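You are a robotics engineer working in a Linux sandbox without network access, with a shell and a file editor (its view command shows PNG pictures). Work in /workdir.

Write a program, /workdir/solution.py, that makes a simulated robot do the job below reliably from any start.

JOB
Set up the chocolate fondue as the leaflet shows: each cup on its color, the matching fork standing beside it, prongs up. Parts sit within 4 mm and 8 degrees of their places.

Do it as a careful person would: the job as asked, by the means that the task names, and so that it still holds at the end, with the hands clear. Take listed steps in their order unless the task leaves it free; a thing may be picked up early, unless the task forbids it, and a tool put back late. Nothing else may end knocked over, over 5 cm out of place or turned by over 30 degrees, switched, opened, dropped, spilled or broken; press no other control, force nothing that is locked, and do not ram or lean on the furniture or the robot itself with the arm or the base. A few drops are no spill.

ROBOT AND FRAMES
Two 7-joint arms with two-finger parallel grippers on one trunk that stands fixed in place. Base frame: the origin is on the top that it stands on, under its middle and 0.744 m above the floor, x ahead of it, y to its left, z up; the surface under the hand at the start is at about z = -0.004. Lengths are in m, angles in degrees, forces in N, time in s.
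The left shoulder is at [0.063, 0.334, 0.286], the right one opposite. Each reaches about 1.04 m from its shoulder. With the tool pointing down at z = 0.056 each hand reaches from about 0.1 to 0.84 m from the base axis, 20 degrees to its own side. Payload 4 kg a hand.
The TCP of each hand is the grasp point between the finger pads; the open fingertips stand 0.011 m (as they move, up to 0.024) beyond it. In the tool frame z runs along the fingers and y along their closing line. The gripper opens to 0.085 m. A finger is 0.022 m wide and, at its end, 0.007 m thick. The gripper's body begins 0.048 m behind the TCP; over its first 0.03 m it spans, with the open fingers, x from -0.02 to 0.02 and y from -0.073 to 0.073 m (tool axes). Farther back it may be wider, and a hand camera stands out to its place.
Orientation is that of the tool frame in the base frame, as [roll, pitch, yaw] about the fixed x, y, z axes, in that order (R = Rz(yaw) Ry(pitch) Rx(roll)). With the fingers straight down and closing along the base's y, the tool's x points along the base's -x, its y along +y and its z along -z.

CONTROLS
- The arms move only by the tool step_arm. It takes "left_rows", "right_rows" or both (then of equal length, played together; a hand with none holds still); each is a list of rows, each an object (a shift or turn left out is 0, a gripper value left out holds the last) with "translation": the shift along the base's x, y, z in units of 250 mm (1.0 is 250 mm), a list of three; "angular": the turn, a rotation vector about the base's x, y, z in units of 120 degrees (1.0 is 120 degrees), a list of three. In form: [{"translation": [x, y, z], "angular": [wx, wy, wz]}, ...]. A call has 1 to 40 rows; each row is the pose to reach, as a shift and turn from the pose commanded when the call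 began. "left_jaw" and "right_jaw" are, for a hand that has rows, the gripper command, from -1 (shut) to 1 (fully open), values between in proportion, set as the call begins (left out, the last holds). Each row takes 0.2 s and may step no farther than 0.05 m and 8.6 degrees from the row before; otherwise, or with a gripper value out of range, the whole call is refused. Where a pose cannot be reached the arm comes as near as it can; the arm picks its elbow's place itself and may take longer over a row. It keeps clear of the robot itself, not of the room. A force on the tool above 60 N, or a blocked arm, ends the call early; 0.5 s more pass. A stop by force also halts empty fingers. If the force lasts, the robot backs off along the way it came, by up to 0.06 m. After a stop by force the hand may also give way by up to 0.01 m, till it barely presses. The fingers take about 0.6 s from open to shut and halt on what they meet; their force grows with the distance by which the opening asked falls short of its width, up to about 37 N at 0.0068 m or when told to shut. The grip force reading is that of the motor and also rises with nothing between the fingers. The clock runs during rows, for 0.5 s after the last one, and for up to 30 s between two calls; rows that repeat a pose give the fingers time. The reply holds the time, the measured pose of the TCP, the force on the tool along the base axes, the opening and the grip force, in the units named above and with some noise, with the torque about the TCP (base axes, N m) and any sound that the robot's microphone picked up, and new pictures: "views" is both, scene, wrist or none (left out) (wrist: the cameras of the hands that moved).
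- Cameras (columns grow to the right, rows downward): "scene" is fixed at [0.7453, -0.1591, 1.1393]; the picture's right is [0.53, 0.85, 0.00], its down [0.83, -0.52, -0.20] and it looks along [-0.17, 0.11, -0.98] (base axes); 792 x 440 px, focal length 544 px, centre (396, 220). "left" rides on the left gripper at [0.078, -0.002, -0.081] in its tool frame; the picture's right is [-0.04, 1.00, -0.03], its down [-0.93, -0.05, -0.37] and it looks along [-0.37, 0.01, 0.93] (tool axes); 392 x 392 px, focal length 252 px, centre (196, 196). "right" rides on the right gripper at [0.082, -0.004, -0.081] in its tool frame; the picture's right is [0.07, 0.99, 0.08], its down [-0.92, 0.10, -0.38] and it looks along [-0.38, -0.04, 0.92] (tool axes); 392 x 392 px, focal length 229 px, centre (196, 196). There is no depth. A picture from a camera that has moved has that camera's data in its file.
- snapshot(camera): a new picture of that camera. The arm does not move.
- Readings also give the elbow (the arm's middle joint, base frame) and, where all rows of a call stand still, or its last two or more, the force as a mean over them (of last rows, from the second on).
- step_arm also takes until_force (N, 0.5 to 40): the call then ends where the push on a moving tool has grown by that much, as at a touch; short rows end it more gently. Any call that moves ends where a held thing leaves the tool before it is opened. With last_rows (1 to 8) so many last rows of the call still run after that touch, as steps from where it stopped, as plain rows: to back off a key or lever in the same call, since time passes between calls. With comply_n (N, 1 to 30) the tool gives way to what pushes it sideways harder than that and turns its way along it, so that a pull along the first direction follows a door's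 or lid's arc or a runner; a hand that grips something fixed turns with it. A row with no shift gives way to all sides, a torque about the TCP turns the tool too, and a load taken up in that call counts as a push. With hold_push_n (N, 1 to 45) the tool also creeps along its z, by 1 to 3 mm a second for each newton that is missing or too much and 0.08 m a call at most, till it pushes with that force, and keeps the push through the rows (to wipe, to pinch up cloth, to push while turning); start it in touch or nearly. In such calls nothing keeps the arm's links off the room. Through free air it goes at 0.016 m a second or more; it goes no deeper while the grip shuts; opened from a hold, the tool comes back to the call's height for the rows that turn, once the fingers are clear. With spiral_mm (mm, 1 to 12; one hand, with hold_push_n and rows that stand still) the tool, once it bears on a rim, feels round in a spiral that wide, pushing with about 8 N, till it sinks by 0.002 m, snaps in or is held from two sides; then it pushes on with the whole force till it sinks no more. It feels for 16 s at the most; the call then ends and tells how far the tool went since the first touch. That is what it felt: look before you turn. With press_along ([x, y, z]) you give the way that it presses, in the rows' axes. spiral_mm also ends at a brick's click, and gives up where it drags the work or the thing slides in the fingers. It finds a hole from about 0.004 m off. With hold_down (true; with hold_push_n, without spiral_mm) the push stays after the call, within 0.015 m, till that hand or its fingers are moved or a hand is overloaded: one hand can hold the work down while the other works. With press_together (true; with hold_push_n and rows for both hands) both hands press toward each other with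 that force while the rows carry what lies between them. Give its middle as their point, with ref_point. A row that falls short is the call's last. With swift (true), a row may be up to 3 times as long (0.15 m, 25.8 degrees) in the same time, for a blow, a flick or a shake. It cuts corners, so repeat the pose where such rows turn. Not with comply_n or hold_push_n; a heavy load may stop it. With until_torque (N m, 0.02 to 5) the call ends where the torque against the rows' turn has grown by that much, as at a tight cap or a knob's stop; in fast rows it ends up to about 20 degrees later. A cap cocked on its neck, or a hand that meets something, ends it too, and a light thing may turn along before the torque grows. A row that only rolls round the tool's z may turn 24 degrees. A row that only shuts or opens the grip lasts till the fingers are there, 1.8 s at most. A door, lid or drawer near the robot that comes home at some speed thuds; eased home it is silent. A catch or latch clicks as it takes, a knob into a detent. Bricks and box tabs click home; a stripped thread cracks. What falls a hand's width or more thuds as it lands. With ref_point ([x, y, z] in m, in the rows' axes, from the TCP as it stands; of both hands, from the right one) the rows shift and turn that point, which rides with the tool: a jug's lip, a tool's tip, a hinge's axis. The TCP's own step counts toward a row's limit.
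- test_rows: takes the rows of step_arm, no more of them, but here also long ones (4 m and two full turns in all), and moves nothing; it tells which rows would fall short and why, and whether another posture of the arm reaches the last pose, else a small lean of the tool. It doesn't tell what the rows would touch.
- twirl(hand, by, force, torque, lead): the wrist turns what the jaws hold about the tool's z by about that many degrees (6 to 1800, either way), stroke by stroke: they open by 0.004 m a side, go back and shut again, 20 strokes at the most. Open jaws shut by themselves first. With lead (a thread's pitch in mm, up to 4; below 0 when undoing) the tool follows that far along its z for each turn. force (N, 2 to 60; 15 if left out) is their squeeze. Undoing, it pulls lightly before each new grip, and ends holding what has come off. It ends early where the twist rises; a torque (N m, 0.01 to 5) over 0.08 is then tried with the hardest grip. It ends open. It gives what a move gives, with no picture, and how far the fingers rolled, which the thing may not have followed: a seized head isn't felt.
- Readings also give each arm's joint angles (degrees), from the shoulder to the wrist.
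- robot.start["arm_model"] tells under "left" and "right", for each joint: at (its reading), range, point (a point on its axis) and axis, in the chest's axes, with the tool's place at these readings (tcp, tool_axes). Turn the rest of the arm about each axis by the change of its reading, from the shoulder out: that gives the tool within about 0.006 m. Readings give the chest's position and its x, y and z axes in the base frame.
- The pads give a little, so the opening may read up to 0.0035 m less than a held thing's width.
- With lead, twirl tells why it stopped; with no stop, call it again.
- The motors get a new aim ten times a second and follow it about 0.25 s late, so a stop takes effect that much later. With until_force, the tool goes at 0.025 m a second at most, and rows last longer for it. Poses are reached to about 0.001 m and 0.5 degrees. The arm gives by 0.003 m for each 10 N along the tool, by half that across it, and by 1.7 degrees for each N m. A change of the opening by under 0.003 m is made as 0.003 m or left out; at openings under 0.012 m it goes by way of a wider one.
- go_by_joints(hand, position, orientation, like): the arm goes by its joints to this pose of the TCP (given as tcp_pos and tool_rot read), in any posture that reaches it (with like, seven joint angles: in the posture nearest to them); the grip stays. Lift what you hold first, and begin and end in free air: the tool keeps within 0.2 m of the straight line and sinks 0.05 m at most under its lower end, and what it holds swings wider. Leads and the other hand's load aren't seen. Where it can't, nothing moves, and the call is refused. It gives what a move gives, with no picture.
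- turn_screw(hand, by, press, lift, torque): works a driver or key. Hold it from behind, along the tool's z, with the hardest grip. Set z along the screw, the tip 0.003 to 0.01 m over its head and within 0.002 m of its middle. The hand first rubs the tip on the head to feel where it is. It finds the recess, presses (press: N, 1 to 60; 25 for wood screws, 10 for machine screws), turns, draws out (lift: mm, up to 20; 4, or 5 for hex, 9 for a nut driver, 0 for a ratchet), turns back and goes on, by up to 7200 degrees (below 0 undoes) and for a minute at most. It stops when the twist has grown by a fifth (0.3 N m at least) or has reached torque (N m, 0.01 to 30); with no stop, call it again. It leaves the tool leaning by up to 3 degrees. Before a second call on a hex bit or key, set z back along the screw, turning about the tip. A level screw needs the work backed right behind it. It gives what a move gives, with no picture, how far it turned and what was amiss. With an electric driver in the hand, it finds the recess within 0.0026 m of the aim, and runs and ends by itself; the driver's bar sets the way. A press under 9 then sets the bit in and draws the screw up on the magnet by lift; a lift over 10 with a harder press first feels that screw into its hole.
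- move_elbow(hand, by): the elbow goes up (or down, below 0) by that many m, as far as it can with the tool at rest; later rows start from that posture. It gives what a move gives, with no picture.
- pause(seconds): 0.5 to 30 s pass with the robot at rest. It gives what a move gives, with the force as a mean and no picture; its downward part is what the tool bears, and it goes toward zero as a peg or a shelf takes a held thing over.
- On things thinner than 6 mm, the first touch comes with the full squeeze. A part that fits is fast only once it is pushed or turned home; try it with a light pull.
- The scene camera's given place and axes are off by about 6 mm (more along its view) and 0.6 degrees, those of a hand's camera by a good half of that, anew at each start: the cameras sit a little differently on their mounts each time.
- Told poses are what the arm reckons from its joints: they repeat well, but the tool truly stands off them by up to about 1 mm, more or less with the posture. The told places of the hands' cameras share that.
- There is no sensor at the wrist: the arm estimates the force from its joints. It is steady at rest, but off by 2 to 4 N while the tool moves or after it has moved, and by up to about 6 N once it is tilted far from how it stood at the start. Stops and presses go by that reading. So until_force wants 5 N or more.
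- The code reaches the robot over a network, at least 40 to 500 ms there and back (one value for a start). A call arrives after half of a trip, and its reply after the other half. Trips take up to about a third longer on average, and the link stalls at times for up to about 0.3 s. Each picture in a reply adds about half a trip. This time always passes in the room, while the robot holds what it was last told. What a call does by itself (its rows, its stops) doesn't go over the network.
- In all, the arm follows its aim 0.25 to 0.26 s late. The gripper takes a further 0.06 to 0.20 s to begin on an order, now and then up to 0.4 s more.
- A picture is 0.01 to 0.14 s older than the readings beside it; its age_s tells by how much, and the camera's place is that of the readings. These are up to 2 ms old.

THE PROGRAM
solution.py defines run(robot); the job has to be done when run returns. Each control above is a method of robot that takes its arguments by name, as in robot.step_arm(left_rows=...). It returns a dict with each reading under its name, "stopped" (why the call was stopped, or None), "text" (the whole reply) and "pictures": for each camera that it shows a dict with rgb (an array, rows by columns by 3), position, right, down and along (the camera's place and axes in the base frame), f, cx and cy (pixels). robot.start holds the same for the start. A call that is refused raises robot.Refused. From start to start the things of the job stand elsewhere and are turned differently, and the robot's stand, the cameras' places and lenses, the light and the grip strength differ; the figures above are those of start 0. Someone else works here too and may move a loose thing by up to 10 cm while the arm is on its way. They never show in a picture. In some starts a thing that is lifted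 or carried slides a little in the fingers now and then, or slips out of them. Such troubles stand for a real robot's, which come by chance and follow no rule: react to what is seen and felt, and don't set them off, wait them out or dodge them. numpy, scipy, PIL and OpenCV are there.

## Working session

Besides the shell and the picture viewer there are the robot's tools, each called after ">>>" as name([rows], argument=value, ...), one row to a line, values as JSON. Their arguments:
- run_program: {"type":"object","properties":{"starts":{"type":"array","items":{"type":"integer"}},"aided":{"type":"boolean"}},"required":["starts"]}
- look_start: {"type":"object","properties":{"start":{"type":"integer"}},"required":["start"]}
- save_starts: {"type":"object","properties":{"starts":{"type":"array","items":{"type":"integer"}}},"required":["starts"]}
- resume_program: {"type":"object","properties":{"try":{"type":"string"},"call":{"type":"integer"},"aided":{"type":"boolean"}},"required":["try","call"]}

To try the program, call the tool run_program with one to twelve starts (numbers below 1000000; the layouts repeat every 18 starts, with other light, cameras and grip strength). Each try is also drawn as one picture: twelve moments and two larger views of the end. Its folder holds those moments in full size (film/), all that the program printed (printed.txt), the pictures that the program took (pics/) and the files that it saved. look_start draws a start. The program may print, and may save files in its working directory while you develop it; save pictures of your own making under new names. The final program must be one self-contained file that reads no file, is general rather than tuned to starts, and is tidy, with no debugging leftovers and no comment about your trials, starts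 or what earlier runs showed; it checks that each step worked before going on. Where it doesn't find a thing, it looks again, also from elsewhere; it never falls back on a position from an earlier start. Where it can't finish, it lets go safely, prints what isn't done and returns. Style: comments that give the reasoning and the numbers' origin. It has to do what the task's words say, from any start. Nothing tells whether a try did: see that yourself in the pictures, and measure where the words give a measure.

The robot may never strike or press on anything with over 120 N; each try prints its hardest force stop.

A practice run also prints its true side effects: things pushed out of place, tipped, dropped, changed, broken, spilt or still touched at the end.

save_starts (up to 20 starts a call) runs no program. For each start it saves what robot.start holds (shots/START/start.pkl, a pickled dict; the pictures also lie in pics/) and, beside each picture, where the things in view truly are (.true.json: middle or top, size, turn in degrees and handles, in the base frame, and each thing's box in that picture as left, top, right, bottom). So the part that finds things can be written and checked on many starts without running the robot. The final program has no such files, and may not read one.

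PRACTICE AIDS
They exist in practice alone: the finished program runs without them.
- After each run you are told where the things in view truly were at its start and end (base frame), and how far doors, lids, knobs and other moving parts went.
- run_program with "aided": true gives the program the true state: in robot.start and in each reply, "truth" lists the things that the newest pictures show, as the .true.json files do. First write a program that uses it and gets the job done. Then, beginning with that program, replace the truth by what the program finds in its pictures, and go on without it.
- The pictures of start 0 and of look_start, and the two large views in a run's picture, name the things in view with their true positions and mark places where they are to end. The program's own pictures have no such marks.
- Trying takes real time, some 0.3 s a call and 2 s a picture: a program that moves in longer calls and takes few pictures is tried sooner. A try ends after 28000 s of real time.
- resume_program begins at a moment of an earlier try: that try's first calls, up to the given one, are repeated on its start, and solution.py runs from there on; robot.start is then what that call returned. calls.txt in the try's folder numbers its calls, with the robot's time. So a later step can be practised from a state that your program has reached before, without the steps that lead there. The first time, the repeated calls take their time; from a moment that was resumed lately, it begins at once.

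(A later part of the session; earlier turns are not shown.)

```bash
cd /workdir && wc -l dev/p*.py && cat dev/p1_geom.py dev/p2_kin.py dev/p3_shapes.py dev/p4_arm.py
```

```text
   84 dev/p1_geom.py
  107 dev/p2_kin.py
   89 dev/p3_shapes.py
  208 dev/p4_arm.py
  115 dev/p5_view.py
  194 dev/p6_fit.py
   75 dev/p7_board.py
   71 dev/p8_kinds.py
  311 dev/p9_scene.py
  110 dev/pa_plan.py
  327 dev/pb_job.py
 1691 total
import collections
import copy
import itertools

import cv2
import numpy as np
from scipy import ndimage
from scipy.optimize import least_squares, linear_sum_assignment
from scipy.spatial.transform import Rotation

MM = 0.001
X, Y, Z = np.eye(3)
DOWN = np.diag([-1.0, 1.0, -1.0])  # the tool with its fingers down, closing along the base's y


# ---------------------------------------------------------------- geometry

def unit(v):
    v = np.asarray(v, float)
    return v / np.maximum(np.linalg.norm(v, axis=-1, keepdims=True), 1e-12)


def norm(v):
    return np.sqrt(np.einsum("...i,...i", v, v))


def merit_of(finding):
    return finding[0]


def wrap(degrees, period=360.0):
    return (degrees + period / 2) % period - period / 2


def turn(axis, degrees):
    return cv2.Rodrigues(unit(axis) * np.radians(degrees))[0]


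def rotvec(matrix):
    """Rotation vector in degrees."""
    return Rotation.from_matrix(matrix).as_rotvec(degrees=True)


def heading(v):
    return float(np.degrees(np.arctan2(v[1], v[0])))


def spun(pose, degrees, point):
    """The pose turned about the vertical through the point."""
    return Pose(point, turn(Z, degrees)) @ pose.shifted(-np.asarray(point))


def angle_between(a, b):
    return float(np.degrees(np.arccos(np.clip(unit(a) @ unit(b), -1, 1))))


class Pose:
    """A rigid placement: pose @ pose chains two of them, pose(points) carries points along."""

    def __init__(self, p=(0, 0, 0), R=np.eye(3)):
        self.p, self.R = np.array(p, float), np.array(R, float)

    def __matmul__(self, other):
        return Pose(self.p + self.R @ other.p, self.R @ other.R)

    def __call__(self, points):
        return np.asarray(points) @ self.R.T + self.p

    def inverse(self):
        back = np.linalg.inv(self.R)  # with the transpose, rounding errors would triple at each refit
        return Pose(-back @ self.p, back)

    def shifted(self, by):
        return Pose(self.p + by, self.R)

    def nudged(self, six):
        """Shifted by six[:3] (m) and turned by six[3:] (rad), along its own axes."""
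        return self @ Pose(six[:3], cv2.Rodrigues(np.array(six[3:6], float))[0])

    @property
    def axis(self):
        return self.R[:, 2]


# ---------------------------------------------------------------- the arm's joints

def about(axis, degrees):
    """A stack of rotations about the y or z axis."""
    c, s = np.cos(np.radians(degrees)), np.sin(np.radians(degrees))
    i, j, k = (2, 0, 1) if axis == "y" else (0, 1, 2)
    R = np.zeros(c.shape + (3, 3))
    R[..., i, i], R[..., i, j], R[..., j, i], R[..., j, j], R[..., k, k] = c, -s, s, c, 1
    return R


class Chain:
    """An arm as ball joint, elbow, ball joint, with the lengths and senses of its told model.

    This leaves out side offsets of about 1 cm. It only has to tell which poses are in reach and
    in which posture; the robot solves the exact angles itself."""

    SWIVELS = np.array([0.0, 20, -20, 40, -40, 60, -60])  # of the elbow, from straight up
    MARGINS = np.array([15.0, 10, 15, 6, 15, 9, 18])  # kept to the joints' limits, degrees
    LEAST_BEND = 24.0  # a straighter elbow makes small tool moves into large joint moves

    def __init__(self, model, chest):
        point, axis = chest(model["point"]), np.array(model["axis"]) @ chest.R.T
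        tcp, at = chest(model["tcp"]), np.array(model["at"])
        self.shoulder = np.append(point[0, :2], point[1, 2])
        links = [point[3] - point[1], point[5] - point[3], tcp - point[5]]
        self.upper, self.fore, self.hand = norm(links)
        self.sense = np.ones(7)
        self.sense[::2] = np.sign(np.sum(axis[::2] * np.array([Z] + links), axis=1))
        limits = np.array(model["range"])
        self.low, self.high = limits[:, 0] + self.MARGINS, limits[:, 1] - self.MARGINS
        self.low[3] = self.LEAST_BEND
        self.flange = np.eye(3)
        self.flange = self.forward(at)[3].T @ chest.R @ np.array(model["tool_axes"]).T

    def forward(self, q):
        """Elbow, wrist, TCP and tool rotation at these readings."""
        a = np.moveaxis(q * self.sense, -1, 0)
        R = about("z", a[0]) @ about("y", a[1])
        elbow = self.shoulder + self.upper * R[..., 2]
        R = R @ about("z", a[2]) @ about("y", a[3])
        wrist = elbow + self.fore * R[..., 2]
        R = R @ about("z", a[4]) @ about("y", a[5]) @ about("z", a[6]) @ self.flange
        return elbow, wrist, wrist + self.hand * R[..., 2], R

    def postures(self, p, R):
        """Joint angles [pose, swivel, 7] for stacked tool poses, and the degrees each has to spare."""
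        reach = p - self.hand * R[..., 2] - self.shoulder
        d = norm(reach)[:, None, None]
        along = unit(reach)[:, None]
        up = unit(Z - along * along[..., 2:])
        swivel = np.radians(self.SWIVELS)[:, None]
        out = up * np.cos(swivel) + np.cross(along, up) * np.sin(swivel)
        foot = (self.upper ** 2 - self.fore ** 2 + d ** 2) / (2 * d)
        upper = along * foot + out * np.sqrt(np.maximum(self.upper ** 2 - foot ** 2, 0))
        tool = (R @ self.flange.T)[:, None]
        frame, angles = np.eye(3), []
        for link in (upper, reach[:, None] - upper, np.broadcast_to(tool[..., 2], upper.shape)):
            v = (unit(link)[..., None, :] @ frame)[..., 0, :]
            angles += [np.degrees(np.arctan2(v[..., 1], v[..., 0])),
                       np.degrees(np.arccos(np.clip(v[..., 2], -1, 1)))]
            if len(angles) != 4:  # of a ball joint's two solutions, the one that is less twisted
                flip = np.abs(angles[-2]) > 120
                angles[-2:] = wrap(angles[-2] + 180 * flip), np.where(flip, -1, 1) * angles[-1]
            frame = frame @ about("z", angles[-2]) @ about("y", angles[-1])
        roll = np.swapaxes(frame, -1, -2) @ tool
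        angles.append(np.degrees(np.arctan2(roll[..., 1, 0], roll[..., 0, 0])))
        q = np.stack(angles, -1) * self.sense
        spare = np.minimum(q - self.low, self.high - q).min(-1)
        # With joint 6 near zero two axes line up, and joints 5 and 7 would whirl.
        return q, np.minimum(spare, np.abs(q[..., 5]) - 15)

    def easiest(self, p, R, drop=0.0):
        """For each pose, the best posture from which the tool can go straight down by drop.

        Also returns its strain: near 0 at ease, infinite out of reach."""
        (q, spare), (q_low, spare_low) = self.postures(p, R), self.postures(p - drop * Z, R)
        spare = np.min([spare, spare_low, 35 - np.abs(q_low - q).max(-1)], 0)
        strain = (self.SWIVELS / 50) ** 2 + np.sum((q[..., 2::2] / (90, 200, 150)) ** 2, -1)
        strain += 2 * np.exp(-np.abs(spare) / 8) + (q[..., 5] < 0)
        strain[spare < 0] = np.inf
        best = np.arange(len(p)), strain.argmin(1)
        return q[best], strain[best]

    def raised(self, pose, q, heights):
        """Pose and posture with the tool at least at each height, by the least moves of the joints."""
        error = pose.p - self.forward(q)[2]
        for height in heights:
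            if height > pose.p[2] + 3 * MM:
                _, _, tcp, R = self.forward(q + np.eye(8, 7, -1))
                marks = np.hstack([tcp, 0.15 * R[..., 0], 0.15 * R[..., 2]])
                slopes, rise = marks[1:] - marks[0], min(height - pose.p[2], 0.02)
                for _ in range(2):  # the second time without the joints that would pass their limits
                    move = np.linalg.solve(slopes @ slopes.T + 2e-7 * np.eye(7), slopes[:, 2] * rise)
                    slopes[np.where(move > 0, q > self.high, q < self.low)] = 0
                q = q + move
                pose = Pose(*self.forward(q)[2:]).shifted(error)
            yield pose, q

    def sweep(self, start, q_start, end, q_end):
        """Joints, TCPs and tool rotations on the straight way in joint space between two poses."""
        q = np.linspace(q_start, q_end, int(np.abs(q_end - q_start).max() / 2) + 3)
        _, _, p, R = self.forward(q)
        R[-1] = end.R
        return q, p + np.linspace(start.p - p[0], end.p - p[-1], len(q)), R


# ---------------------------------------------------------------- shapes

def circle(radius, z=0.0, count=32):
    a = (np.arange(count) + 0.5) * 2 * np.pi / count
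    return np.stack([radius * np.cos(a), radius * np.sin(a), np.full(count, float(z))], 1)


class Solid:
    """A rectangle (half sides) grown by a radius that follows a (height, radius) profile.

    With no rectangle that is a turned shape. With a wall it is hollow and open at both ends."""

    def __init__(self, profile, half=(0, 0), wall=0.0, bore=0.0, place=Pose()):
        self.heights, self.radii = np.array(profile, float).T
        self.half, self.wall, self.bore, self.place = np.append(half, 0), wall, bore, place
        self.points = np.vstack([self.ring(r, z) for z, r in profile])

    def scaled(self, by):
        return Solid(np.stack([self.heights, self.radii], 1) * by, self.half[:2] * by, self.wall * by,
                     self.bore * by, Pose(self.place.p * by, self.place.R))

    def ring(self, radius, z):
        ring = circle(radius, z)
        return self.place(ring + np.sign(circle(1)) * self.half)

    def skin(self, step=0.015):
        """Points all over its side, about a step apart."""
        low, high = self.heights[[0, -1]]
        rings = []
        for z in np.linspace(low, high, int((high - low) / step) + 2):
            ring = self.ring(np.interp(z, self.heights, self.radii), z)
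            way = np.append(0, np.cumsum(norm(np.diff(ring, axis=0))))
            at = np.linspace(0, way[-1], int(way[-1] / step) + 5)
            rings.append(np.stack([np.interp(at, way, column) for column in ring.T], 1))
        return np.vstack(rings)

    def distance(self, points):
        """From the surface; below 0 inside."""
        p = self.place.inverse()(points)
        corner = np.abs(p[..., :2]) - self.half[:2]
        out = norm(np.maximum(corner, 0)) + np.minimum(corner.max(-1), 0)
        out = out - np.interp(p[..., 2], self.heights, self.radii)
        if self.wall:
            out = np.maximum(out, -out - self.wall)
        if self.bore:
            out = np.maximum(out, self.bore - norm(p[..., :2]))
        over = np.maximum(self.heights[0] - p[..., 2], p[..., 2] - self.heights[-1])
        return np.hypot(np.maximum(out, 0), np.maximum(over, 0)) + np.minimum(np.maximum(out, over), 0)


def gaps(things, points, radii=0.0):
    """For each set of points or balls, its least distance from each thing; exact up to 4 cm."""
    columns = []
    for thing in things:
        gap = np.ones(points.shape[:-1])
        near = norm(points - thing.pose.p) - radii < thing.kind.extent + 0.04
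        if near.any():
            gap[near] = thing.kind.distance(thing.pose.inverse()(points[near]))
        columns.append(np.min(gap - radii, -1))
    return np.stack(columns, -1)


def fingertip(opening):
    """How far the tips stand beyond the TCP: 11 mm open, 24.5 mm shut, on links 57 mm long."""
    return np.sqrt(0.05715 ** 2 - (opening / 2 - 0.0055) ** 2) - 0.0326


def finger_balls(opening):
    """Rows of (x, y, z, radius) in the tool frame that fill both fingers and their linkages."""
    w, tip = opening / 2 / MM, fingertip(opening) / MM
    balls = [(x, w + 3.5, tip - 3.5, 3.5) for x in (-8, 0, 8)]
    balls += [(x, w + 6.5, tip - back, 6.5) for x in (-5.5, 0, 5.5) for back in (11, 19, 27, 35)]
    for t in np.linspace(0, 1, 4):
        y, z = (1 - t) * (w + 13) + t * 58, (1 - t) * (tip - 48) - t * 75
        balls += [(x, y, z, 13) for x in (-7, 7)]
    balls = np.array(balls) * MM
    return np.vstack([balls, balls * (1, -1, 1, 1)])


def hand_balls(camera):
    """The rest of the hand, 5 to 10 mm oversize: palm, body, wrist, back box, camera and bracket."""
    x, y, z = camera / MM
    return MM * np.array(
        [(0, side, -72, 24) for side in (-25, 0, 25)]
        + [(0, 0, -120, 46), (0, 0, -150, 46)] + [(0, 0, -back, 56) for back in (190, 230, 270, 310)]
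        + [(-40, side, -back, 20) for side in (-15, 15) for back in (97, 112)]
        + [(x + 4, y, z - 14, 27), (55, 0, -112, 20)])


# ---------------------------------------------------------------- one arm

class Trouble(Exception):
    """A step did not go as planned; the caller looks again and tries anew."""


def tool_rotation(spin, tilt=0.0):
    """Fingers down and the camera on the side opposite the heading spin; tilt leans them toward it."""
    return turn(Z, spin) @ turn(Y, -tilt) @ DOWN


def pad_axes(tool):
    """Level axes with y along the tool's closing line."""
    return turn(Z, heading(tool.R[:, 1]) - 90)


def stacked(poses):
    return np.array([pose.p for pose in poses]), np.array([pose.R for pose in poses])


def subdivide(poses, step):
    """The way through these poses, the first left out, in steps that a row may take."""
    rows = []
    for a, b in zip(poses, poses[1:]):
        w = rotvec(b.R @ a.R.T)
        count = int(np.ceil(max(norm(b.p - a.p) / step, norm(w) / 8.0) - 1e-6))
        rows += [Pose(a.p + t * (b.p - a.p), turn(w, t * norm(w)) @ a.R)
                 for t in np.arange(1, count + 1) / max(count, 1)]
    return rows or poses[-1:]


def leeway(gap):
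    """Where a sweep begins close to a thing, it may stay about that close. Below 0 if it comes closer."""
    return np.min(gap - np.minimum(gap[0] - 3 * MM, 6 * MM))


class Arm:
    FULL_OPENING = 0.085
    TOUCH = 6.0  # N; the force reading wanders by up to 4 N
    ROOM = 0.018  # kept to everything on the way from place to place

    def __init__(self, robot, side):
        self.robot, self.side = robot, side
        start = robot.start
        chest = Pose(start["chest position"], np.array(start["chest axes"]).T)
        self.chain = Chain(start["arm_model"][side], chest)
        self.mount_error = np.zeros(6)  # of its camera, as Pose.nudged takes it
        self.offset = np.zeros(3)  # makes its readings agree with the other arm's
        self.load = None  # what it holds, with its pose in the tool frame
        self.read(start)
        self.camera = self.pose.inverse()(start["pictures"][side]["position"])
        self.balls = hand_balls(self.camera)
        # Rows count from the commanded pose. Following that, rather than the reading, keeps the
        # arm's half millimetre of scatter from adding up.
        self.aim = self.pose
        outward = np.sign(self.chain.shoulder[1])
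        self.home = Pose(self.chain.shoulder + (0.31, 0.21 * outward, 0.05), tool_rotation(180))
        # The other arm waits at its own home, inside an upright slab from its shoulder to its hand.
        slab = Kind("arm", MM, "any", [Solid([(0, 95), (500, 95)], half=(200, 0))])
        self.neighbour = Thing(slab, Pose((self.chain.shoulder + self.home.p) * (0.5, -0.5, 0.5),
                                          turn(Z, -self.bearing(self.home.p))))

    def read(self, reply):
        def own(name):
            return np.array(reply[f"{self.side}_{name}"])

        rotation = Rotation.from_euler("xyz", own("tool_rot"), True).as_matrix()
        self.pose = Pose(own("tcp_pos") + self.offset, rotation)
        self.opening, self.joints = float(own("opening")), own("joint angles")

    def correct(self, mount_error, offset):
        self.pose, self.aim = (pose.shifted(offset - self.offset) for pose in (self.pose, self.aim))
        self.mount_error, self.offset = mount_error, offset

    def bearing(self, point):
        return heading(point - self.chain.shoulder)

    def picture(self):
        return View(self.robot.snapshot(camera=self.side)["pictures"][self.side], self)

    def play(self, rows, opening=None, **options):
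        """Send these poses as rows. Returns why the robot stopped early, or None."""
        if opening is not None:
            options[self.side + "_jaw"] = float(np.clip(2 * opening / self.FULL_OPENING - 1, -1, 1))
        options[self.side + "_rows"] = [
            {"translation": ((row.p - self.aim.p) / 0.25).tolist(),
             "angular": (rotvec(row.R @ self.aim.R.T) / 120).tolist()} for row in rows]
        try:
            reply = self.robot.step_arm(**options)
        except self.robot.Refused as refusal:
            raise Trouble(str(refusal)) from refusal
        self.read(reply)
        way = unit(rows[-1].p - self.aim.p)
        reached = self.aim.shifted(way * (way @ (self.pose.p - self.aim.p)))
        self.settle(reached if reply["stopped"] else rows[-1])
        return reply["stopped"]

    def settle(self, aim):
        """Take aim as the commanded pose, unless the reading shows that the arm is elsewhere."""
        off, turned = self.pose.p - aim.p, rotvec(self.pose.R @ aim.R.T)
        share = 0.2 if norm(off) < 3 * MM and norm(turned) < 1.5 else 1.0
        self.aim = Pose(aim.p + share * off, turn(turned, share * norm(turned)) @ aim.R)

    def move(self, *poses, step=0.04, opening=None):
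        stopped = self.play(subdivide([self.aim, *poses], step), opening)
        if stopped:
            raise Trouble(stopped)

    def feel(self, pose):
        """Creep toward the pose until the tool meets something. Returns the way that is left."""
        way = unit(pose.p - self.aim.p)
        self.play(subdivide([self.aim, pose], 2 * MM), until_force=self.TOUCH)
        return float(way @ (pose.p - self.pose.p))

    def set_opening(self, opening):
        self.play([self.aim], opening)

    def posture(self, pose, drop=0.0):
        return self.chain.easiest(*stacked([pose]), drop)[0][0]

    def go_by_joints(self, pose, like):
        """This takes no notice of the things on the table; travel() does."""
        angles = Rotation.from_matrix(pose.R).as_euler("xyz", True)
        reply = self.robot.go_by_joints(hand=self.side, position=(pose.p - self.offset).tolist(),
                                        orientation=angles.tolist(), like=like.tolist())
        self.read(reply)
        self.settle(pose)
        if reply["stopped"]:
            raise Trouble(reply["stopped"])

    def clearance(self, q, p, R, things, opening, load=None):
        """For stacked postures and tool poses, the gap from hand, forearm and load to each thing."""
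        balls = [self.balls, finger_balls(opening)]
        if load is not None:
            balls.append(np.pad(load.pose(load.kind.skin), ((0, 0), (0, 1))))
        balls = np.vstack(balls)
        elbow, wrist = self.chain.forward(q)[0], p - self.chain.hand * R[..., 2]
        forearm = np.stack([wrist + t * (elbow - wrist) for t in np.linspace(0.2, 1, 5)], 1)
        centres = np.hstack([p[:, None] + balls[:, :3] @ np.swapaxes(R, 1, 2), forearm])
        return gaps(things + [self.neighbour], centres, np.append(balls[:, 3], [0.065] * 5))

    def routes(self, start, end):
        """Lists of stations: up, across and down, ever higher; then by way of random postures."""
        heights = np.arange(min(start[0].p[2], end[0].p[2], 0.4), 0.45, 0.012)
        ups, overs = (list(self.chain.raised(*station, heights)) for station in (start, end))
        for up, over in zip(ups, overs):
            yield start, up, over, end
        random, at_ease = np.random.default_rng(0), self.posture(self.home)
        for k, m in random.integers(len(heights), size=(300, 2)):
            q = random.normal((ups[k][1] + overs[m][1] + at_ease) / 3, 20)
            q = np.clip(q, self.chain.low, self.chain.high)
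            via = Pose(*self.chain.forward(q)[2:])
            if np.all(np.abs(via.p - (0.5, 0, 0.3)) < (0.25, 0.5, 0.2)):  # over the table
                yield start, ups[k], (via, q), overs[m], end

    def way_to(self, goal, things, drop):
        """The sweeps of the lowest clear way, on which a lost load falls least, or None."""
        best = -0.012, None  # where no way has all the room, a third of it will do
        for stations in self.routes((self.aim, self.joints), (goal, self.posture(goal, drop))):
            legs = [self.chain.sweep(*a, *b) for a, b in zip(stations, stations[1:])]
            rise, *across, fall = (self.clearance(*leg, things, self.opening, self.load) for leg in legs)
            spare = min(np.vstack(across).min() - self.ROOM, 3 * leeway(rise), 3 * leeway(fall[::-1]))
            if spare >= 0:
                return legs
            best = max(best, (spare, legs), key=merit_of)
        return best[1]

    def way_out(self, things):
        """Of many short sweeps at random, the one that gains the most room."""
        found, error = [], self.aim.p - self.chain.forward(self.joints)[2]
        for q in np.random.default_rng(0).normal(self.joints, 7, (400, 7)):
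            q = np.clip(q, self.chain.low, self.chain.high)
            leg = self.chain.sweep(self.aim, self.joints, Pose(*self.chain.forward(q)[2:]).shifted(error), q)
            gap = self.clearance(*leg, things, self.opening, self.load)
            found += [(-np.exp(-gap[-1] / 0.01).sum(), leg)] * bool(leeway(gap) > 0)
        if not found:
            raise Trouble("the arm is hemmed in")
        return max(found, key=merit_of)[1]

    def hop(self, q, p, R):
        """Follow a piece of a sweep. Where the robot refuses the whole of it, it takes the halves."""
        try:
            self.go_by_joints(Pose(p[-1], R[-1]), q[-1])
        except self.robot.Refused:
            if len(q) < 4:
                return self.move(Pose(p[-1], R[-1]))
            for half in np.array_split(np.arange(len(q)), 2):
                self.hop(q[half], p[half], R[half])

    def travel(self, goal, things, drop=0.0):
        """Go to a pose, clear of the things and in a posture that lets the tool go down by drop."""
        for tried in range(4):
            if tried:
                self.hop(*self.way_out(things))
            legs = self.way_to(goal, things, drop)
            if legs:
                break
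        else:
            raise Trouble("there is no clear way")
        # For a long sweep the robot may pick a way of its own, above all with a load: so go in hops.
        for q, p, R in legs:
            hops = int(np.ceil(np.abs(q[-1] - q[0]).max() / (35 if self.load else 55)))
            for piece in np.array_split(np.arange(1, len(q)), hops) if hops else ():
                self.hop(q[piece], p[piece], R[piece])
        if norm(self.pose.p - goal.p) > 5 * MM:
            raise Trouble("the arm fell short")
```

```bash
cd /workdir && cat dev/p5_view.py dev/p6_fit.py dev/p7_board.py
```

```text
# ---------------------------------------------------------------- pictures

def ramp(value, zero, one):
    return np.clip((value - zero) / (one - zero), 0, 1)


def sample(image, pixels):
    """The image's values at these (column, row) places, 0 outside it."""
    flat = pixels.reshape(-1, 2)
    grid = np.zeros((len(flat) // 256 + 1, 256, 2), np.float32)
    grid.reshape(-1, 2)[:len(flat)] = flat
    values = cv2.remap(image, grid, None, cv2.INTER_LINEAR).reshape((-1,) + image.shape[2:])
    return values[:len(flat)].reshape(pixels.shape[:-1] + image.shape[2:])


def warmth(rgb):
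    return (rgb[..., 0] - rgb[..., 2]) / (np.maximum(rgb[..., 0], rgb[..., 2]) + 1)


# Hue, its spread under colour casts, and least saturation. Wood has the hues of the warm three,
# but a saturation under 0.65.
COLOURS = {"red": (-2, 15, 0.6), "orange": (22, 10, 0.66), "yellow": (50, 16, 0.66),
           "green": (125, 40, 0.35), "blue": (218, 28, 0.4), "purple": (288, 35, 0.35)}


class View:
    """A hand camera's picture, with the means to go between it and the room."""

    def __init__(self, picture, arm):
        self.arm, self.opening = arm, arm.opening
        self.load = [Thing(arm.load.kind, arm.pose @ arm.load.pose)] if arm.load else []
        axes = np.array([picture["right"], picture["down"], picture["along"]]).T
        self.told = Pose(picture["position"], axes)
        self.mount = arm.pose.shifted(-arm.offset).inverse() @ self.told
        self.f, self.centre = picture["f"], np.array([picture["cx"], picture["cy"]]) - 0.5
        self.rgb = cv2.GaussianBlur(np.asarray(picture["rgb"], np.float32), (0, 0), 0.7)
        self.take_calibration()
        # The grey fingers show the colour cast, mixed with some glow from the wooden table.
        fingers = np.median(self.rgb[self.free == 0], 0) + 1
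        self.rgb *= (np.array([1.12, 1, 0.83]) * fingers[1] / fingers) ** 0.6

    def take_calibration(self):
        """Work out where the camera truly was, and which of its pixels the hand leaves free."""
        arm, (rows, columns) = self.arm, self.rgb.shape[:2]
        self.pose, self.tints = self.corrected(arm.mount_error, arm.offset), {}
        pixels = np.stack(np.meshgrid(np.arange(columns), np.arange(rows)), -1)
        rays = unit(np.dstack([(pixels - self.centre) / self.f, np.ones((rows, columns))]))
        self.free = np.ones((rows, columns), np.uint8)
        to_camera = self.mount.nudged(arm.mount_error).inverse()
        palm = arm.balls[:3] * (1, 1, 1, 1.2)
        for *centre, radius in np.vstack([finger_balls(self.opening), palm]):
            centre = to_camera(centre)
            self.free[rays @ centre > np.sqrt(centre @ centre - (radius + MM) ** 2)] = 0

    def corrected(self, mount_error, offset):
        return self.told.nudged(mount_error).shifted(offset)

    def project(self, points, pose=None):
        local = (pose or self.pose).inverse()(points)
        return local[..., :2] / np.maximum(local[..., 2:], 0.01) * self.f + self.centre

    def tint(self, look):
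        """For each pixel, from 0 to 255, how well it suits a colour or one of the other looks below."""
        if look not in self.tints:
            hue, saturation, value = cv2.split(cv2.cvtColor(self.rgb, cv2.COLOR_RGB2HSV))
            value = value / np.percentile(value[self.free > 0], 70)
            if look in COLOURS:
                middle, spread, vivid = COLOURS[look]
                tint = (ramp(np.abs(wrap(hue - middle)), spread + 3, spread - 3)
                        * ramp(saturation, vivid - 0.1, vivid + 0.05))
            elif look in ("dark", "iron"):
                tint = ramp(value, 0.65, 0.4) * ramp(saturation * value, 0.22, 0.1)
            elif look in ("grey", "pale"):
                tint = ramp(saturation, 0.55, 0.25)
            elif look == "wood":
                tint = ramp(np.abs(hue - 38), 22, 12) * ramp(np.abs(saturation - 0.5), 0.28, 0.15)
            else:
                tint = np.ones_like(value)
            self.tints[look] = (255 * tint).astype(np.uint8)
        return self.tints[look]

    def border(self, look, inside, outside):
        """From 0 to 1, how well these pairs of pixels show the border of a thing with that look."""
        a, b = sample(self.rgb, inside), sample(self.rgb, outside)
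        own, other = (sample(self.tint(look), pixels) / np.float32(255) for pixels in (inside, outside))
        warmer = warmth(b) - warmth(a)  # in any light, wood is warmer in colour than metal or paper
        if look == "pale":
            return own * ramp(warmer, 0.03, 0.12)
        step = norm(np.maximum(b - a, 0) if look in ("dark", "iron") else b - a)
        if look in ("grey", "any"):  # steel on steel shows only as a thin line
            step = np.maximum(step, norm(2 * sample(self.rgb, (inside + outside) / 2) - a - b))
        step = (step / (0.04 * norm(a + b) + 7)) ** 2  # 1 for a step that is just above the grain
        step = step / (1 + step)
        if look == "iron":  # it is no darker than the board
            step = np.maximum(step, 0.8 * ramp(warmer, 0.1, 0.28))
        return step * np.clip(own - 2 * np.maximum(other - own, 0), 0, 1)

    def uncovered(self, things, point=None):
        """The free pixels, less those of the things that are nearer to the camera than the point."""
        free = self.free.copy()
        for thing in things:
            if 0.03 < (thing.centre - self.pose.p) @ self.pose.axis and (
                    point is None or norm(thing.centre - self.pose.p) < norm(point - self.pose.p)):
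                for solid in thing.kind.solids:
                    pixels = self.project(thing.pose(solid.points)).round().astype(np.int32)
                    cv2.fillConvexPoly(free, cv2.convexHull(pixels), 0)
        return free

    def without(self, things, look):
        """The same picture, in which these things and their blurred edges no longer have that look."""
        view = copy.copy(self)
        view.tints = {look: self.tint(look) * cv2.erode(self.uncovered(things), np.ones((5, 5)))}
        return view


# ---------------------------------------------------------------- finding things in pictures

def outline(points, pose, view, most=60):
    """Evenly spaced ones of these points on their silhouette, with its normals in the picture."""
    pixels = view.project(pose(points))
    hull = cv2.convexHull(pixels.astype(np.float32), returnPoints=False)[:, 0]
    hull = np.append(hull, hull[0])
    sides = np.diff(pixels[hull], axis=0)
    way = np.append(0, np.cumsum(norm(sides) + 1e-9))
    count = int(np.clip(way[-1] / 2.5, 8, most))
    at = (np.arange(count) + 0.5) * way[-1] / count
    on = np.stack([np.interp(at, way, points[hull, k]) for k in range(3)], 1)
    return on, unit(sides[np.searchsorted(way, at) - 1])[:, ::-1] * (1, -1)


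def likeness(features, pose, shifts, views, slack=2.0):
    """For each shift of the pose, the share of the features' outlines that the pictures show."""
    shown, visible = np.zeros(len(shifts)), np.full(len(shifts), 10.0)  # a glimpse proves little
    for view, (points, look) in itertools.product(views, features):
        on, normals = outline(points, pose, view, 28)
        pixels = view.project(pose(on) + shifts[:, None])
        free = sample(view.free, pixels)
        shown += np.sum(free * view.border(look, pixels - slack * normals, pixels + slack * normals), 1)
        visible += free.sum(1)
    return shown / visible


class Edges:
    """The edges that a picture shows across a thing's expected outline, up to reach pixels off."""

    def __init__(self, features, pose, view, free, reach):
        self.view, self.steps = view, np.arange(-reach, reach + 0.1, 0.5)
        columns = []
        for points, look in features:
            on, normals = outline(points, pose, view)
            pixels = view.project(pose(on))
            seen = (sample(free, pixels - 2 * normals) & sample(free, pixels + 2 * normals)) > 0
            on, normals, pixels = on[seen], normals[seen], pixels[seen]
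            n = normals[:, None]
            across = pixels[:, None] + n * self.steps[:, None]
            before, here, after = (norm(sample(view.rgb, across + n * (t + 1))
                                        - sample(view.rgb, across + n * (t - 1))) for t in (-0.5, 0, 0.5))
            weights = view.border(look, across - 2 * n, across + 2 * n) * (here > before) * (here >= after)
            summit = (after - before) / np.maximum(2 * here - before - after, 1e-3) / 4
            columns.append((on, pixels, normals, weights, self.steps + np.clip(summit, -0.25, 0.25)))
        self.points, self.pixels, self.normals, self.weights, self.offsets = map(np.vstack, zip(*columns))

    def moved(self, pose, camera=None):
        """How far outward each point of the outline lies with the thing at this pose."""
        return np.sum((self.view.project(pose(self.points), camera) - self.pixels) * self.normals, 1)

    def nearest(self, moved, width=1.2):
        """Offset and weight of the best edge about that far outward of each point."""
        weights = self.weights * np.exp(-0.5 * ((self.offsets - moved[:, None]) / width) ** 4)
        best = np.arange(len(moved)), weights.argmax(1)
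        return self.offsets[best], weights[best]


def fit(features, pose, views, spread, pivot, covers=()):
    """Lay the features' outlines on the pictures' edges. Returns the pose and the share that fits.

    spread is how far the pose may be off: three shifts (mm) along the pivot's axes and three
    turns (degrees) about them. covers are the pictures' usable pixels, if not all free ones."""
    spread = np.append(np.multiply(spread[:3], MM), np.radians(spread[3:]))
    covers = covers or [view.free for view in views]
    random = np.random.default_rng(0)

    def posed(x):
        return pivot.nudged(x[:6] * spread) @ pivot.inverse() @ pose

    def linearised(x, reach):
        edges = [Edges(features, posed(x), view, free, reach) for view, free in zip(views, covers)]
        slopes = [np.concatenate([e.moved(posed(x + 1e-3 * d)) for e in edges]) / 1e-3 for d in np.eye(7)]
        slopes[6] += 0.3  # a seventh unknown: blur makes an outline some tenths of a pixel wider
        return edges, np.stack(slopes, 1)

    x = np.zeros(7)
    slopes = linearised(x, 1)[1] if views and features else []
    if len(slopes) < 8:
        return pose, 0.0

    # First a random search over the whole spread, since the nearest edge is often a wrong one.
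    reach = int(np.clip(2.5 * norm(slopes).max(), 3, 40))
    edges, slopes = linearised(x, reach)
    table = np.pad(np.vstack([e.weights for e in edges]), ((0, 0), (4, 4)))
    table = ndimage.grey_dilation(table, structure=-np.abs(np.arange(-3.0, 4))[None] ** 2 / 12)
    tries = x[None]
    for width in (1.0, 0.4, 0.15, 0.05):
        tries = np.vstack([tries, np.resize(tries, (1500, 7)) + width * random.normal(size=(1500, 7))])
        column = np.clip(np.rint(2 * (tries @ slopes.T + reach) + 4), 0, table.shape[1] - 1).astype(int)
        merit = table[np.arange(len(table)), column].mean(1) - 0.008 * np.sum(tries ** 2, 1)
        tries = tries[np.argsort(-merit)[:12]]
    x = tries[0]

    # Then least squares. Neighbouring points err alike, so each counts as good to 1 pixel only.
    for _ in range(3):
        edges, slopes = linearised(x, 3)
        offsets, weights = np.hstack([e.nearest(np.full(len(e.points), 0.3 * x[6])) for e in edges])
        weighted = slopes.T * weights
        x = x + np.linalg.solve(weighted @ slopes + np.eye(7), weighted @ (offsets - 0.3 * x[6]) - x)
    return posed(x), float(weights.sum() / (len(weights) + 4))


def best_views(views, point, most=6):
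    """The nearest of the views that show this point."""
    showing = [view for view in views if sample(view.free, view.project(point))]
    return sorted(showing, key=lambda view: norm(view.pose.p - point))[:most]


def candidates(kind, attitude, spins, views, area, others, count):
    """Sweep a thing in this attitude over the area. Returns its likeliest distinct poses."""
    step = kind.grid
    xs, ys = (np.arange(low, high, step) for low, high in zip(*area))
    places = np.stack(np.meshgrid(xs, ys, [0.0]), -1).reshape(-1, 3)
    tinted, visible = np.zeros((2, len(places)))
    for view, point in itertools.product(views, attitude(kind.core)):
        pixels = view.project(places + point)
        tinted += sample(view.tint(kind.look) * view.free, pixels) / 255
        visible += sample(view.free, pixels)
    # One picture alone can't tell a thing on the table from one on the floor far behind it.
    places = places[tinted > np.maximum(0.4 * visible, 1.1 * len(kind.core))]
    foot = attitude(kind.middle) * (1, 1, 0) + Z * attitude.p[2]
    places = places[gaps(others, (places + foot + Z * 4 * MM)[:, None]).min(1) > 0]

    # Within a tile of 20 grid steps a thing shows a camera much the same silhouette.
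    tiles = np.floor(places / (20 * step)) @ (1, 1000, 0)
    found = []
    for tile in np.unique(tiles):
        here = places[tiles == tile]
        middle = here.mean(0)
        near = best_views(views, attitude(kind.middle) + middle)
        for spin in spins:
            pose = Pose(middle, turn(Z, spin)) @ attitude
            merit = likeness(kind.features, pose, here - middle, near, step / (1.4 * MM))
            found += [(merit[k], pose.shifted(here[k] - middle)) for k in np.argsort(-merit)[:12]]
    distinct = []
    for _, pose in sorted(found, key=merit_of, reverse=True):
        if all(norm(pose(kind.middle) - other(kind.middle)) > 4 * step for other in distinct):
            distinct.append(pose)
            if len(distinct) == count:
                break
    return distinct


def find(kind, attitude, views, area, others, count=5):
    """Where things of this kind may stand or lie in this attitude, as (share that fits, pose)."""
    leaning = abs(attitude.axis[2]) < 0.99
    period = 360 if leaning else kind.period
    stride = np.degrees(1.2 * kind.grid / norm(kind.solids[0].points - kind.middle).max())
    loose, end_for_end = 0.7 * kind.grid / MM, Pose(2 * kind.middle, turn(Y, 180))
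    found = []
    for pose in candidates(kind, attitude, np.arange(0, period or 1, stride), views, area, others, count):
        near = best_views(views, pose(kind.middle))
        spread, pivot = (loose, loose, 2, 0, 0, stride * bool(period)), Pose(pose(kind.middle))
        # The sweep is too coarse to tell at which end a post has its pin.
        ways = [pose] + [pose @ end_for_end] * bool(leaning and kind.name == "post")
        share, pose = max((fit(kind.features, way, near, spread, pivot)[::-1] for way in ways), key=merit_of)
        if kind.pointer:
            if kind.name == "pot":
                ways = [pose @ Pose(R=turn(Z, spin)) for spin in range(0, 360, 2)]
            else:
                ways = [pose, pose @ end_for_end]
            pose = max(ways, key=lambda way: likeness(kind.pointer, way, np.zeros((1, 3)), near, 1.3))
            spread = 4, 4, 0.5, 0, 0, 3
            pose = fit(kind.features + kind.pointer, pose, near, spread, Pose(pose(kind.middle)))[0]
        if len(near) > 1 and gaps(others, pose(kind.middle)[None]).min() > 0:
            found.append((share, pose))
    return sorted(found, key=merit_of, reverse=True)


def find_tray(views, area, table, parts):
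    """Trays differ by up to 10 cm, so find a usual one and then move each side onto the true rim."""
    found, usual = [(0, None)], tray((147, 112))
    covers = [view.uncovered(parts) for view in views]
    for _, pose in find(usual, table.pose, views, area, [table], 4)[:2]:
        pose.p[2], corner, sides = table.pose.p[2], usual.skin.max(0), []
        for k in range(4):
            side, changes = pose @ Pose(R=turn(Z, 90 * k)), np.arange(-0.05, 0.11, MM)
            along = np.outer(np.linspace(-0.8, 0.8, 15), corner[1 - k % 2] * Y) + corner[2] * Z
            rim = np.outer(corner[k % 2] + changes, X)[:, None] + along
            shown, visible = 0, 10
            for view, cover in zip(views, covers):
                inside, outside = (view.project(side(rim + way * 2.5 * MM * X)) for way in (-1, 1))
                free = sample(cover, inside) & sample(cover, outside)
                shown, visible = shown + free * view.border("pale", inside, outside), visible + free.sum(1)
            merit = ndimage.uniform_filter(shown.sum(1) / visible, 5) - 2 * np.abs(changes)
            sides.append(corner[k % 2] + changes[merit.argmax()])
        high, low = np.reshape(sides, (2, 2))
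        kind, pose = tray((high + low) / 2 / MM - 14), pose @ Pose(np.append(high - low, 0) / 2)
        pose, share = fit(kind.features, pose, best_views(views, pose.p), (1, 1, 0, 0, 0, 0.5), pose)
        found.append((share, Thing(kind, pose)))
    return max(found, key=merit_of)


# ---------------------------------------------------------------- the board

# Places on the board's top from its middle, in mm at full size. Its x runs along it.
WELLS = np.array([(end * 111.6, side * 64, 0) for end in (-1, 1) for side in (1, 0, -1)])
FORK_HOLES = np.array([(end * 161, side * 64, 0) for end in (-1, 1) for side in (1, 0, -1)])
POST_HOLES = np.array([(end * 46, side * 46, 0) for end in (-1, 1) for side in (1, -1)])


def hole_features(size, holes=np.vstack([FORK_HOLES, POST_HOLES])):
    return [((circle(6.2) + hole) * size, "dark") for hole in holes]


def locate_board(views, area, heights, size):
    """Find the six spots of colour, each at its height. Returns a rough pose, their order and the merit."""
    step = 4 * MM
    xs, ys = (np.arange(low, high, step) for low, high in zip(*area))
    places = np.stack(np.meshgrid(xs, ys, [0.0], indexing="ij"), -1)[:, :, 0]
    tints, visible = np.zeros((2, len(COLOURS)) + places.shape[:2])
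    for view, (k, colour) in itertools.product(views, enumerate(COLOURS)):
        pixels = view.project(places + heights[colour] * Z)
        tints[k] += sample(view.tint(colour) * view.free, pixels) / 255
        visible[k] += sample(view.free, pixels)
    # A spot is 7 steps across, with other colours around it.
    spots = ndimage.uniform_filter(tints / (visible + 0.1), (1, 7, 7))
    spots = spots - ndimage.uniform_filter(spots, (1, 17, 17))
    any_spot, found = spots.max(0), []
    for spin in np.arange(0, 180, 1.5):
        cells = np.rint(WELLS * size @ turn(Z, spin).T / step).astype(int)[:, :2]
        merit = np.mean([np.roll(any_spot, -cell, (0, 1)) for cell in cells], 0)
        at = np.unravel_index(merit.argmax(), merit.shape)
        found.append((merit[at], Pose(places[at], turn(Z, spin)), (cells + at) % merit.shape))
    merit, pose, cells = max(found, key=merit_of)
    order = linear_sum_assignment(-spots[:, cells[:, 0], cells[:, 1]].T)[1]
    colours = [list(COLOURS)[k] for k in order]
    if WELLS[colours.index("yellow"), 1] > 0:  # the leaflet has the pot's handle on yellow's side
        pose, colours = spun(pose, 180, pose.p), colours[::-1]
    return pose, colours, merit


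def calibrate(arms, views, board, size):
    """From the board's holes in many pictures: its pose, the set's size and the cameras' errors.

    Returns the pose, the size and the share of the holes' outlines that then fit."""
    def unpack(x):
        offsets = np.zeros(3), x[17:20]
        return (board.nudged([*x[:3], 0, 0, x[3]]), 1 + x[4],
                {arm: (x[5 + 6 * k:11 + 6 * k], offsets[k]) for k, arm in enumerate(arms)})

    def misfit(x):
        pose, scale, errors = unpack(x)
        pose = Pose(pose.p, pose.R * scale)
        return np.concatenate([x / prior] + [
            (e.moved(pose, e.view.corrected(*errors[e.view.arm])) - offsets) * np.sqrt(weights)
            for e, offsets, weights in matches])

    prior = np.array([0.02] * 3 + [0.1, 0.1] + ([0.004] * 3 + [0.007] * 3) * 2 + [0.001] * 3)
    features, x = hole_features(size), np.zeros(20)
    for spread in ((5, 5, 8, 0.5, 0.5, 2), (1, 1, 1, 0.2, 0.2, 0.3)):
        pose, scale, _ = unpack(x)
        matches = []
        for view in best_views(views, pose.p, len(views)):
            own, share = fit(features, Pose(pose.p, pose.R * scale), [view], spread, pose)
            if share > 0.4:
                edges = Edges(features, own, view, view.free, 3)
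                matches.append((edges, *edges.nearest(edges.moved(own))))
        x = least_squares(misfit, x, loss="cauchy", x_scale=prior).x
        pose, scale, errors = unpack(x)
        for arm in arms:
            arm.correct(*errors[arm])
        for view in views:
            view.take_calibration()
    residuals = np.abs(misfit(x)[len(x):])
    return pose, size * scale, np.sum(residuals < 1) / (len(residuals) + 200)
```

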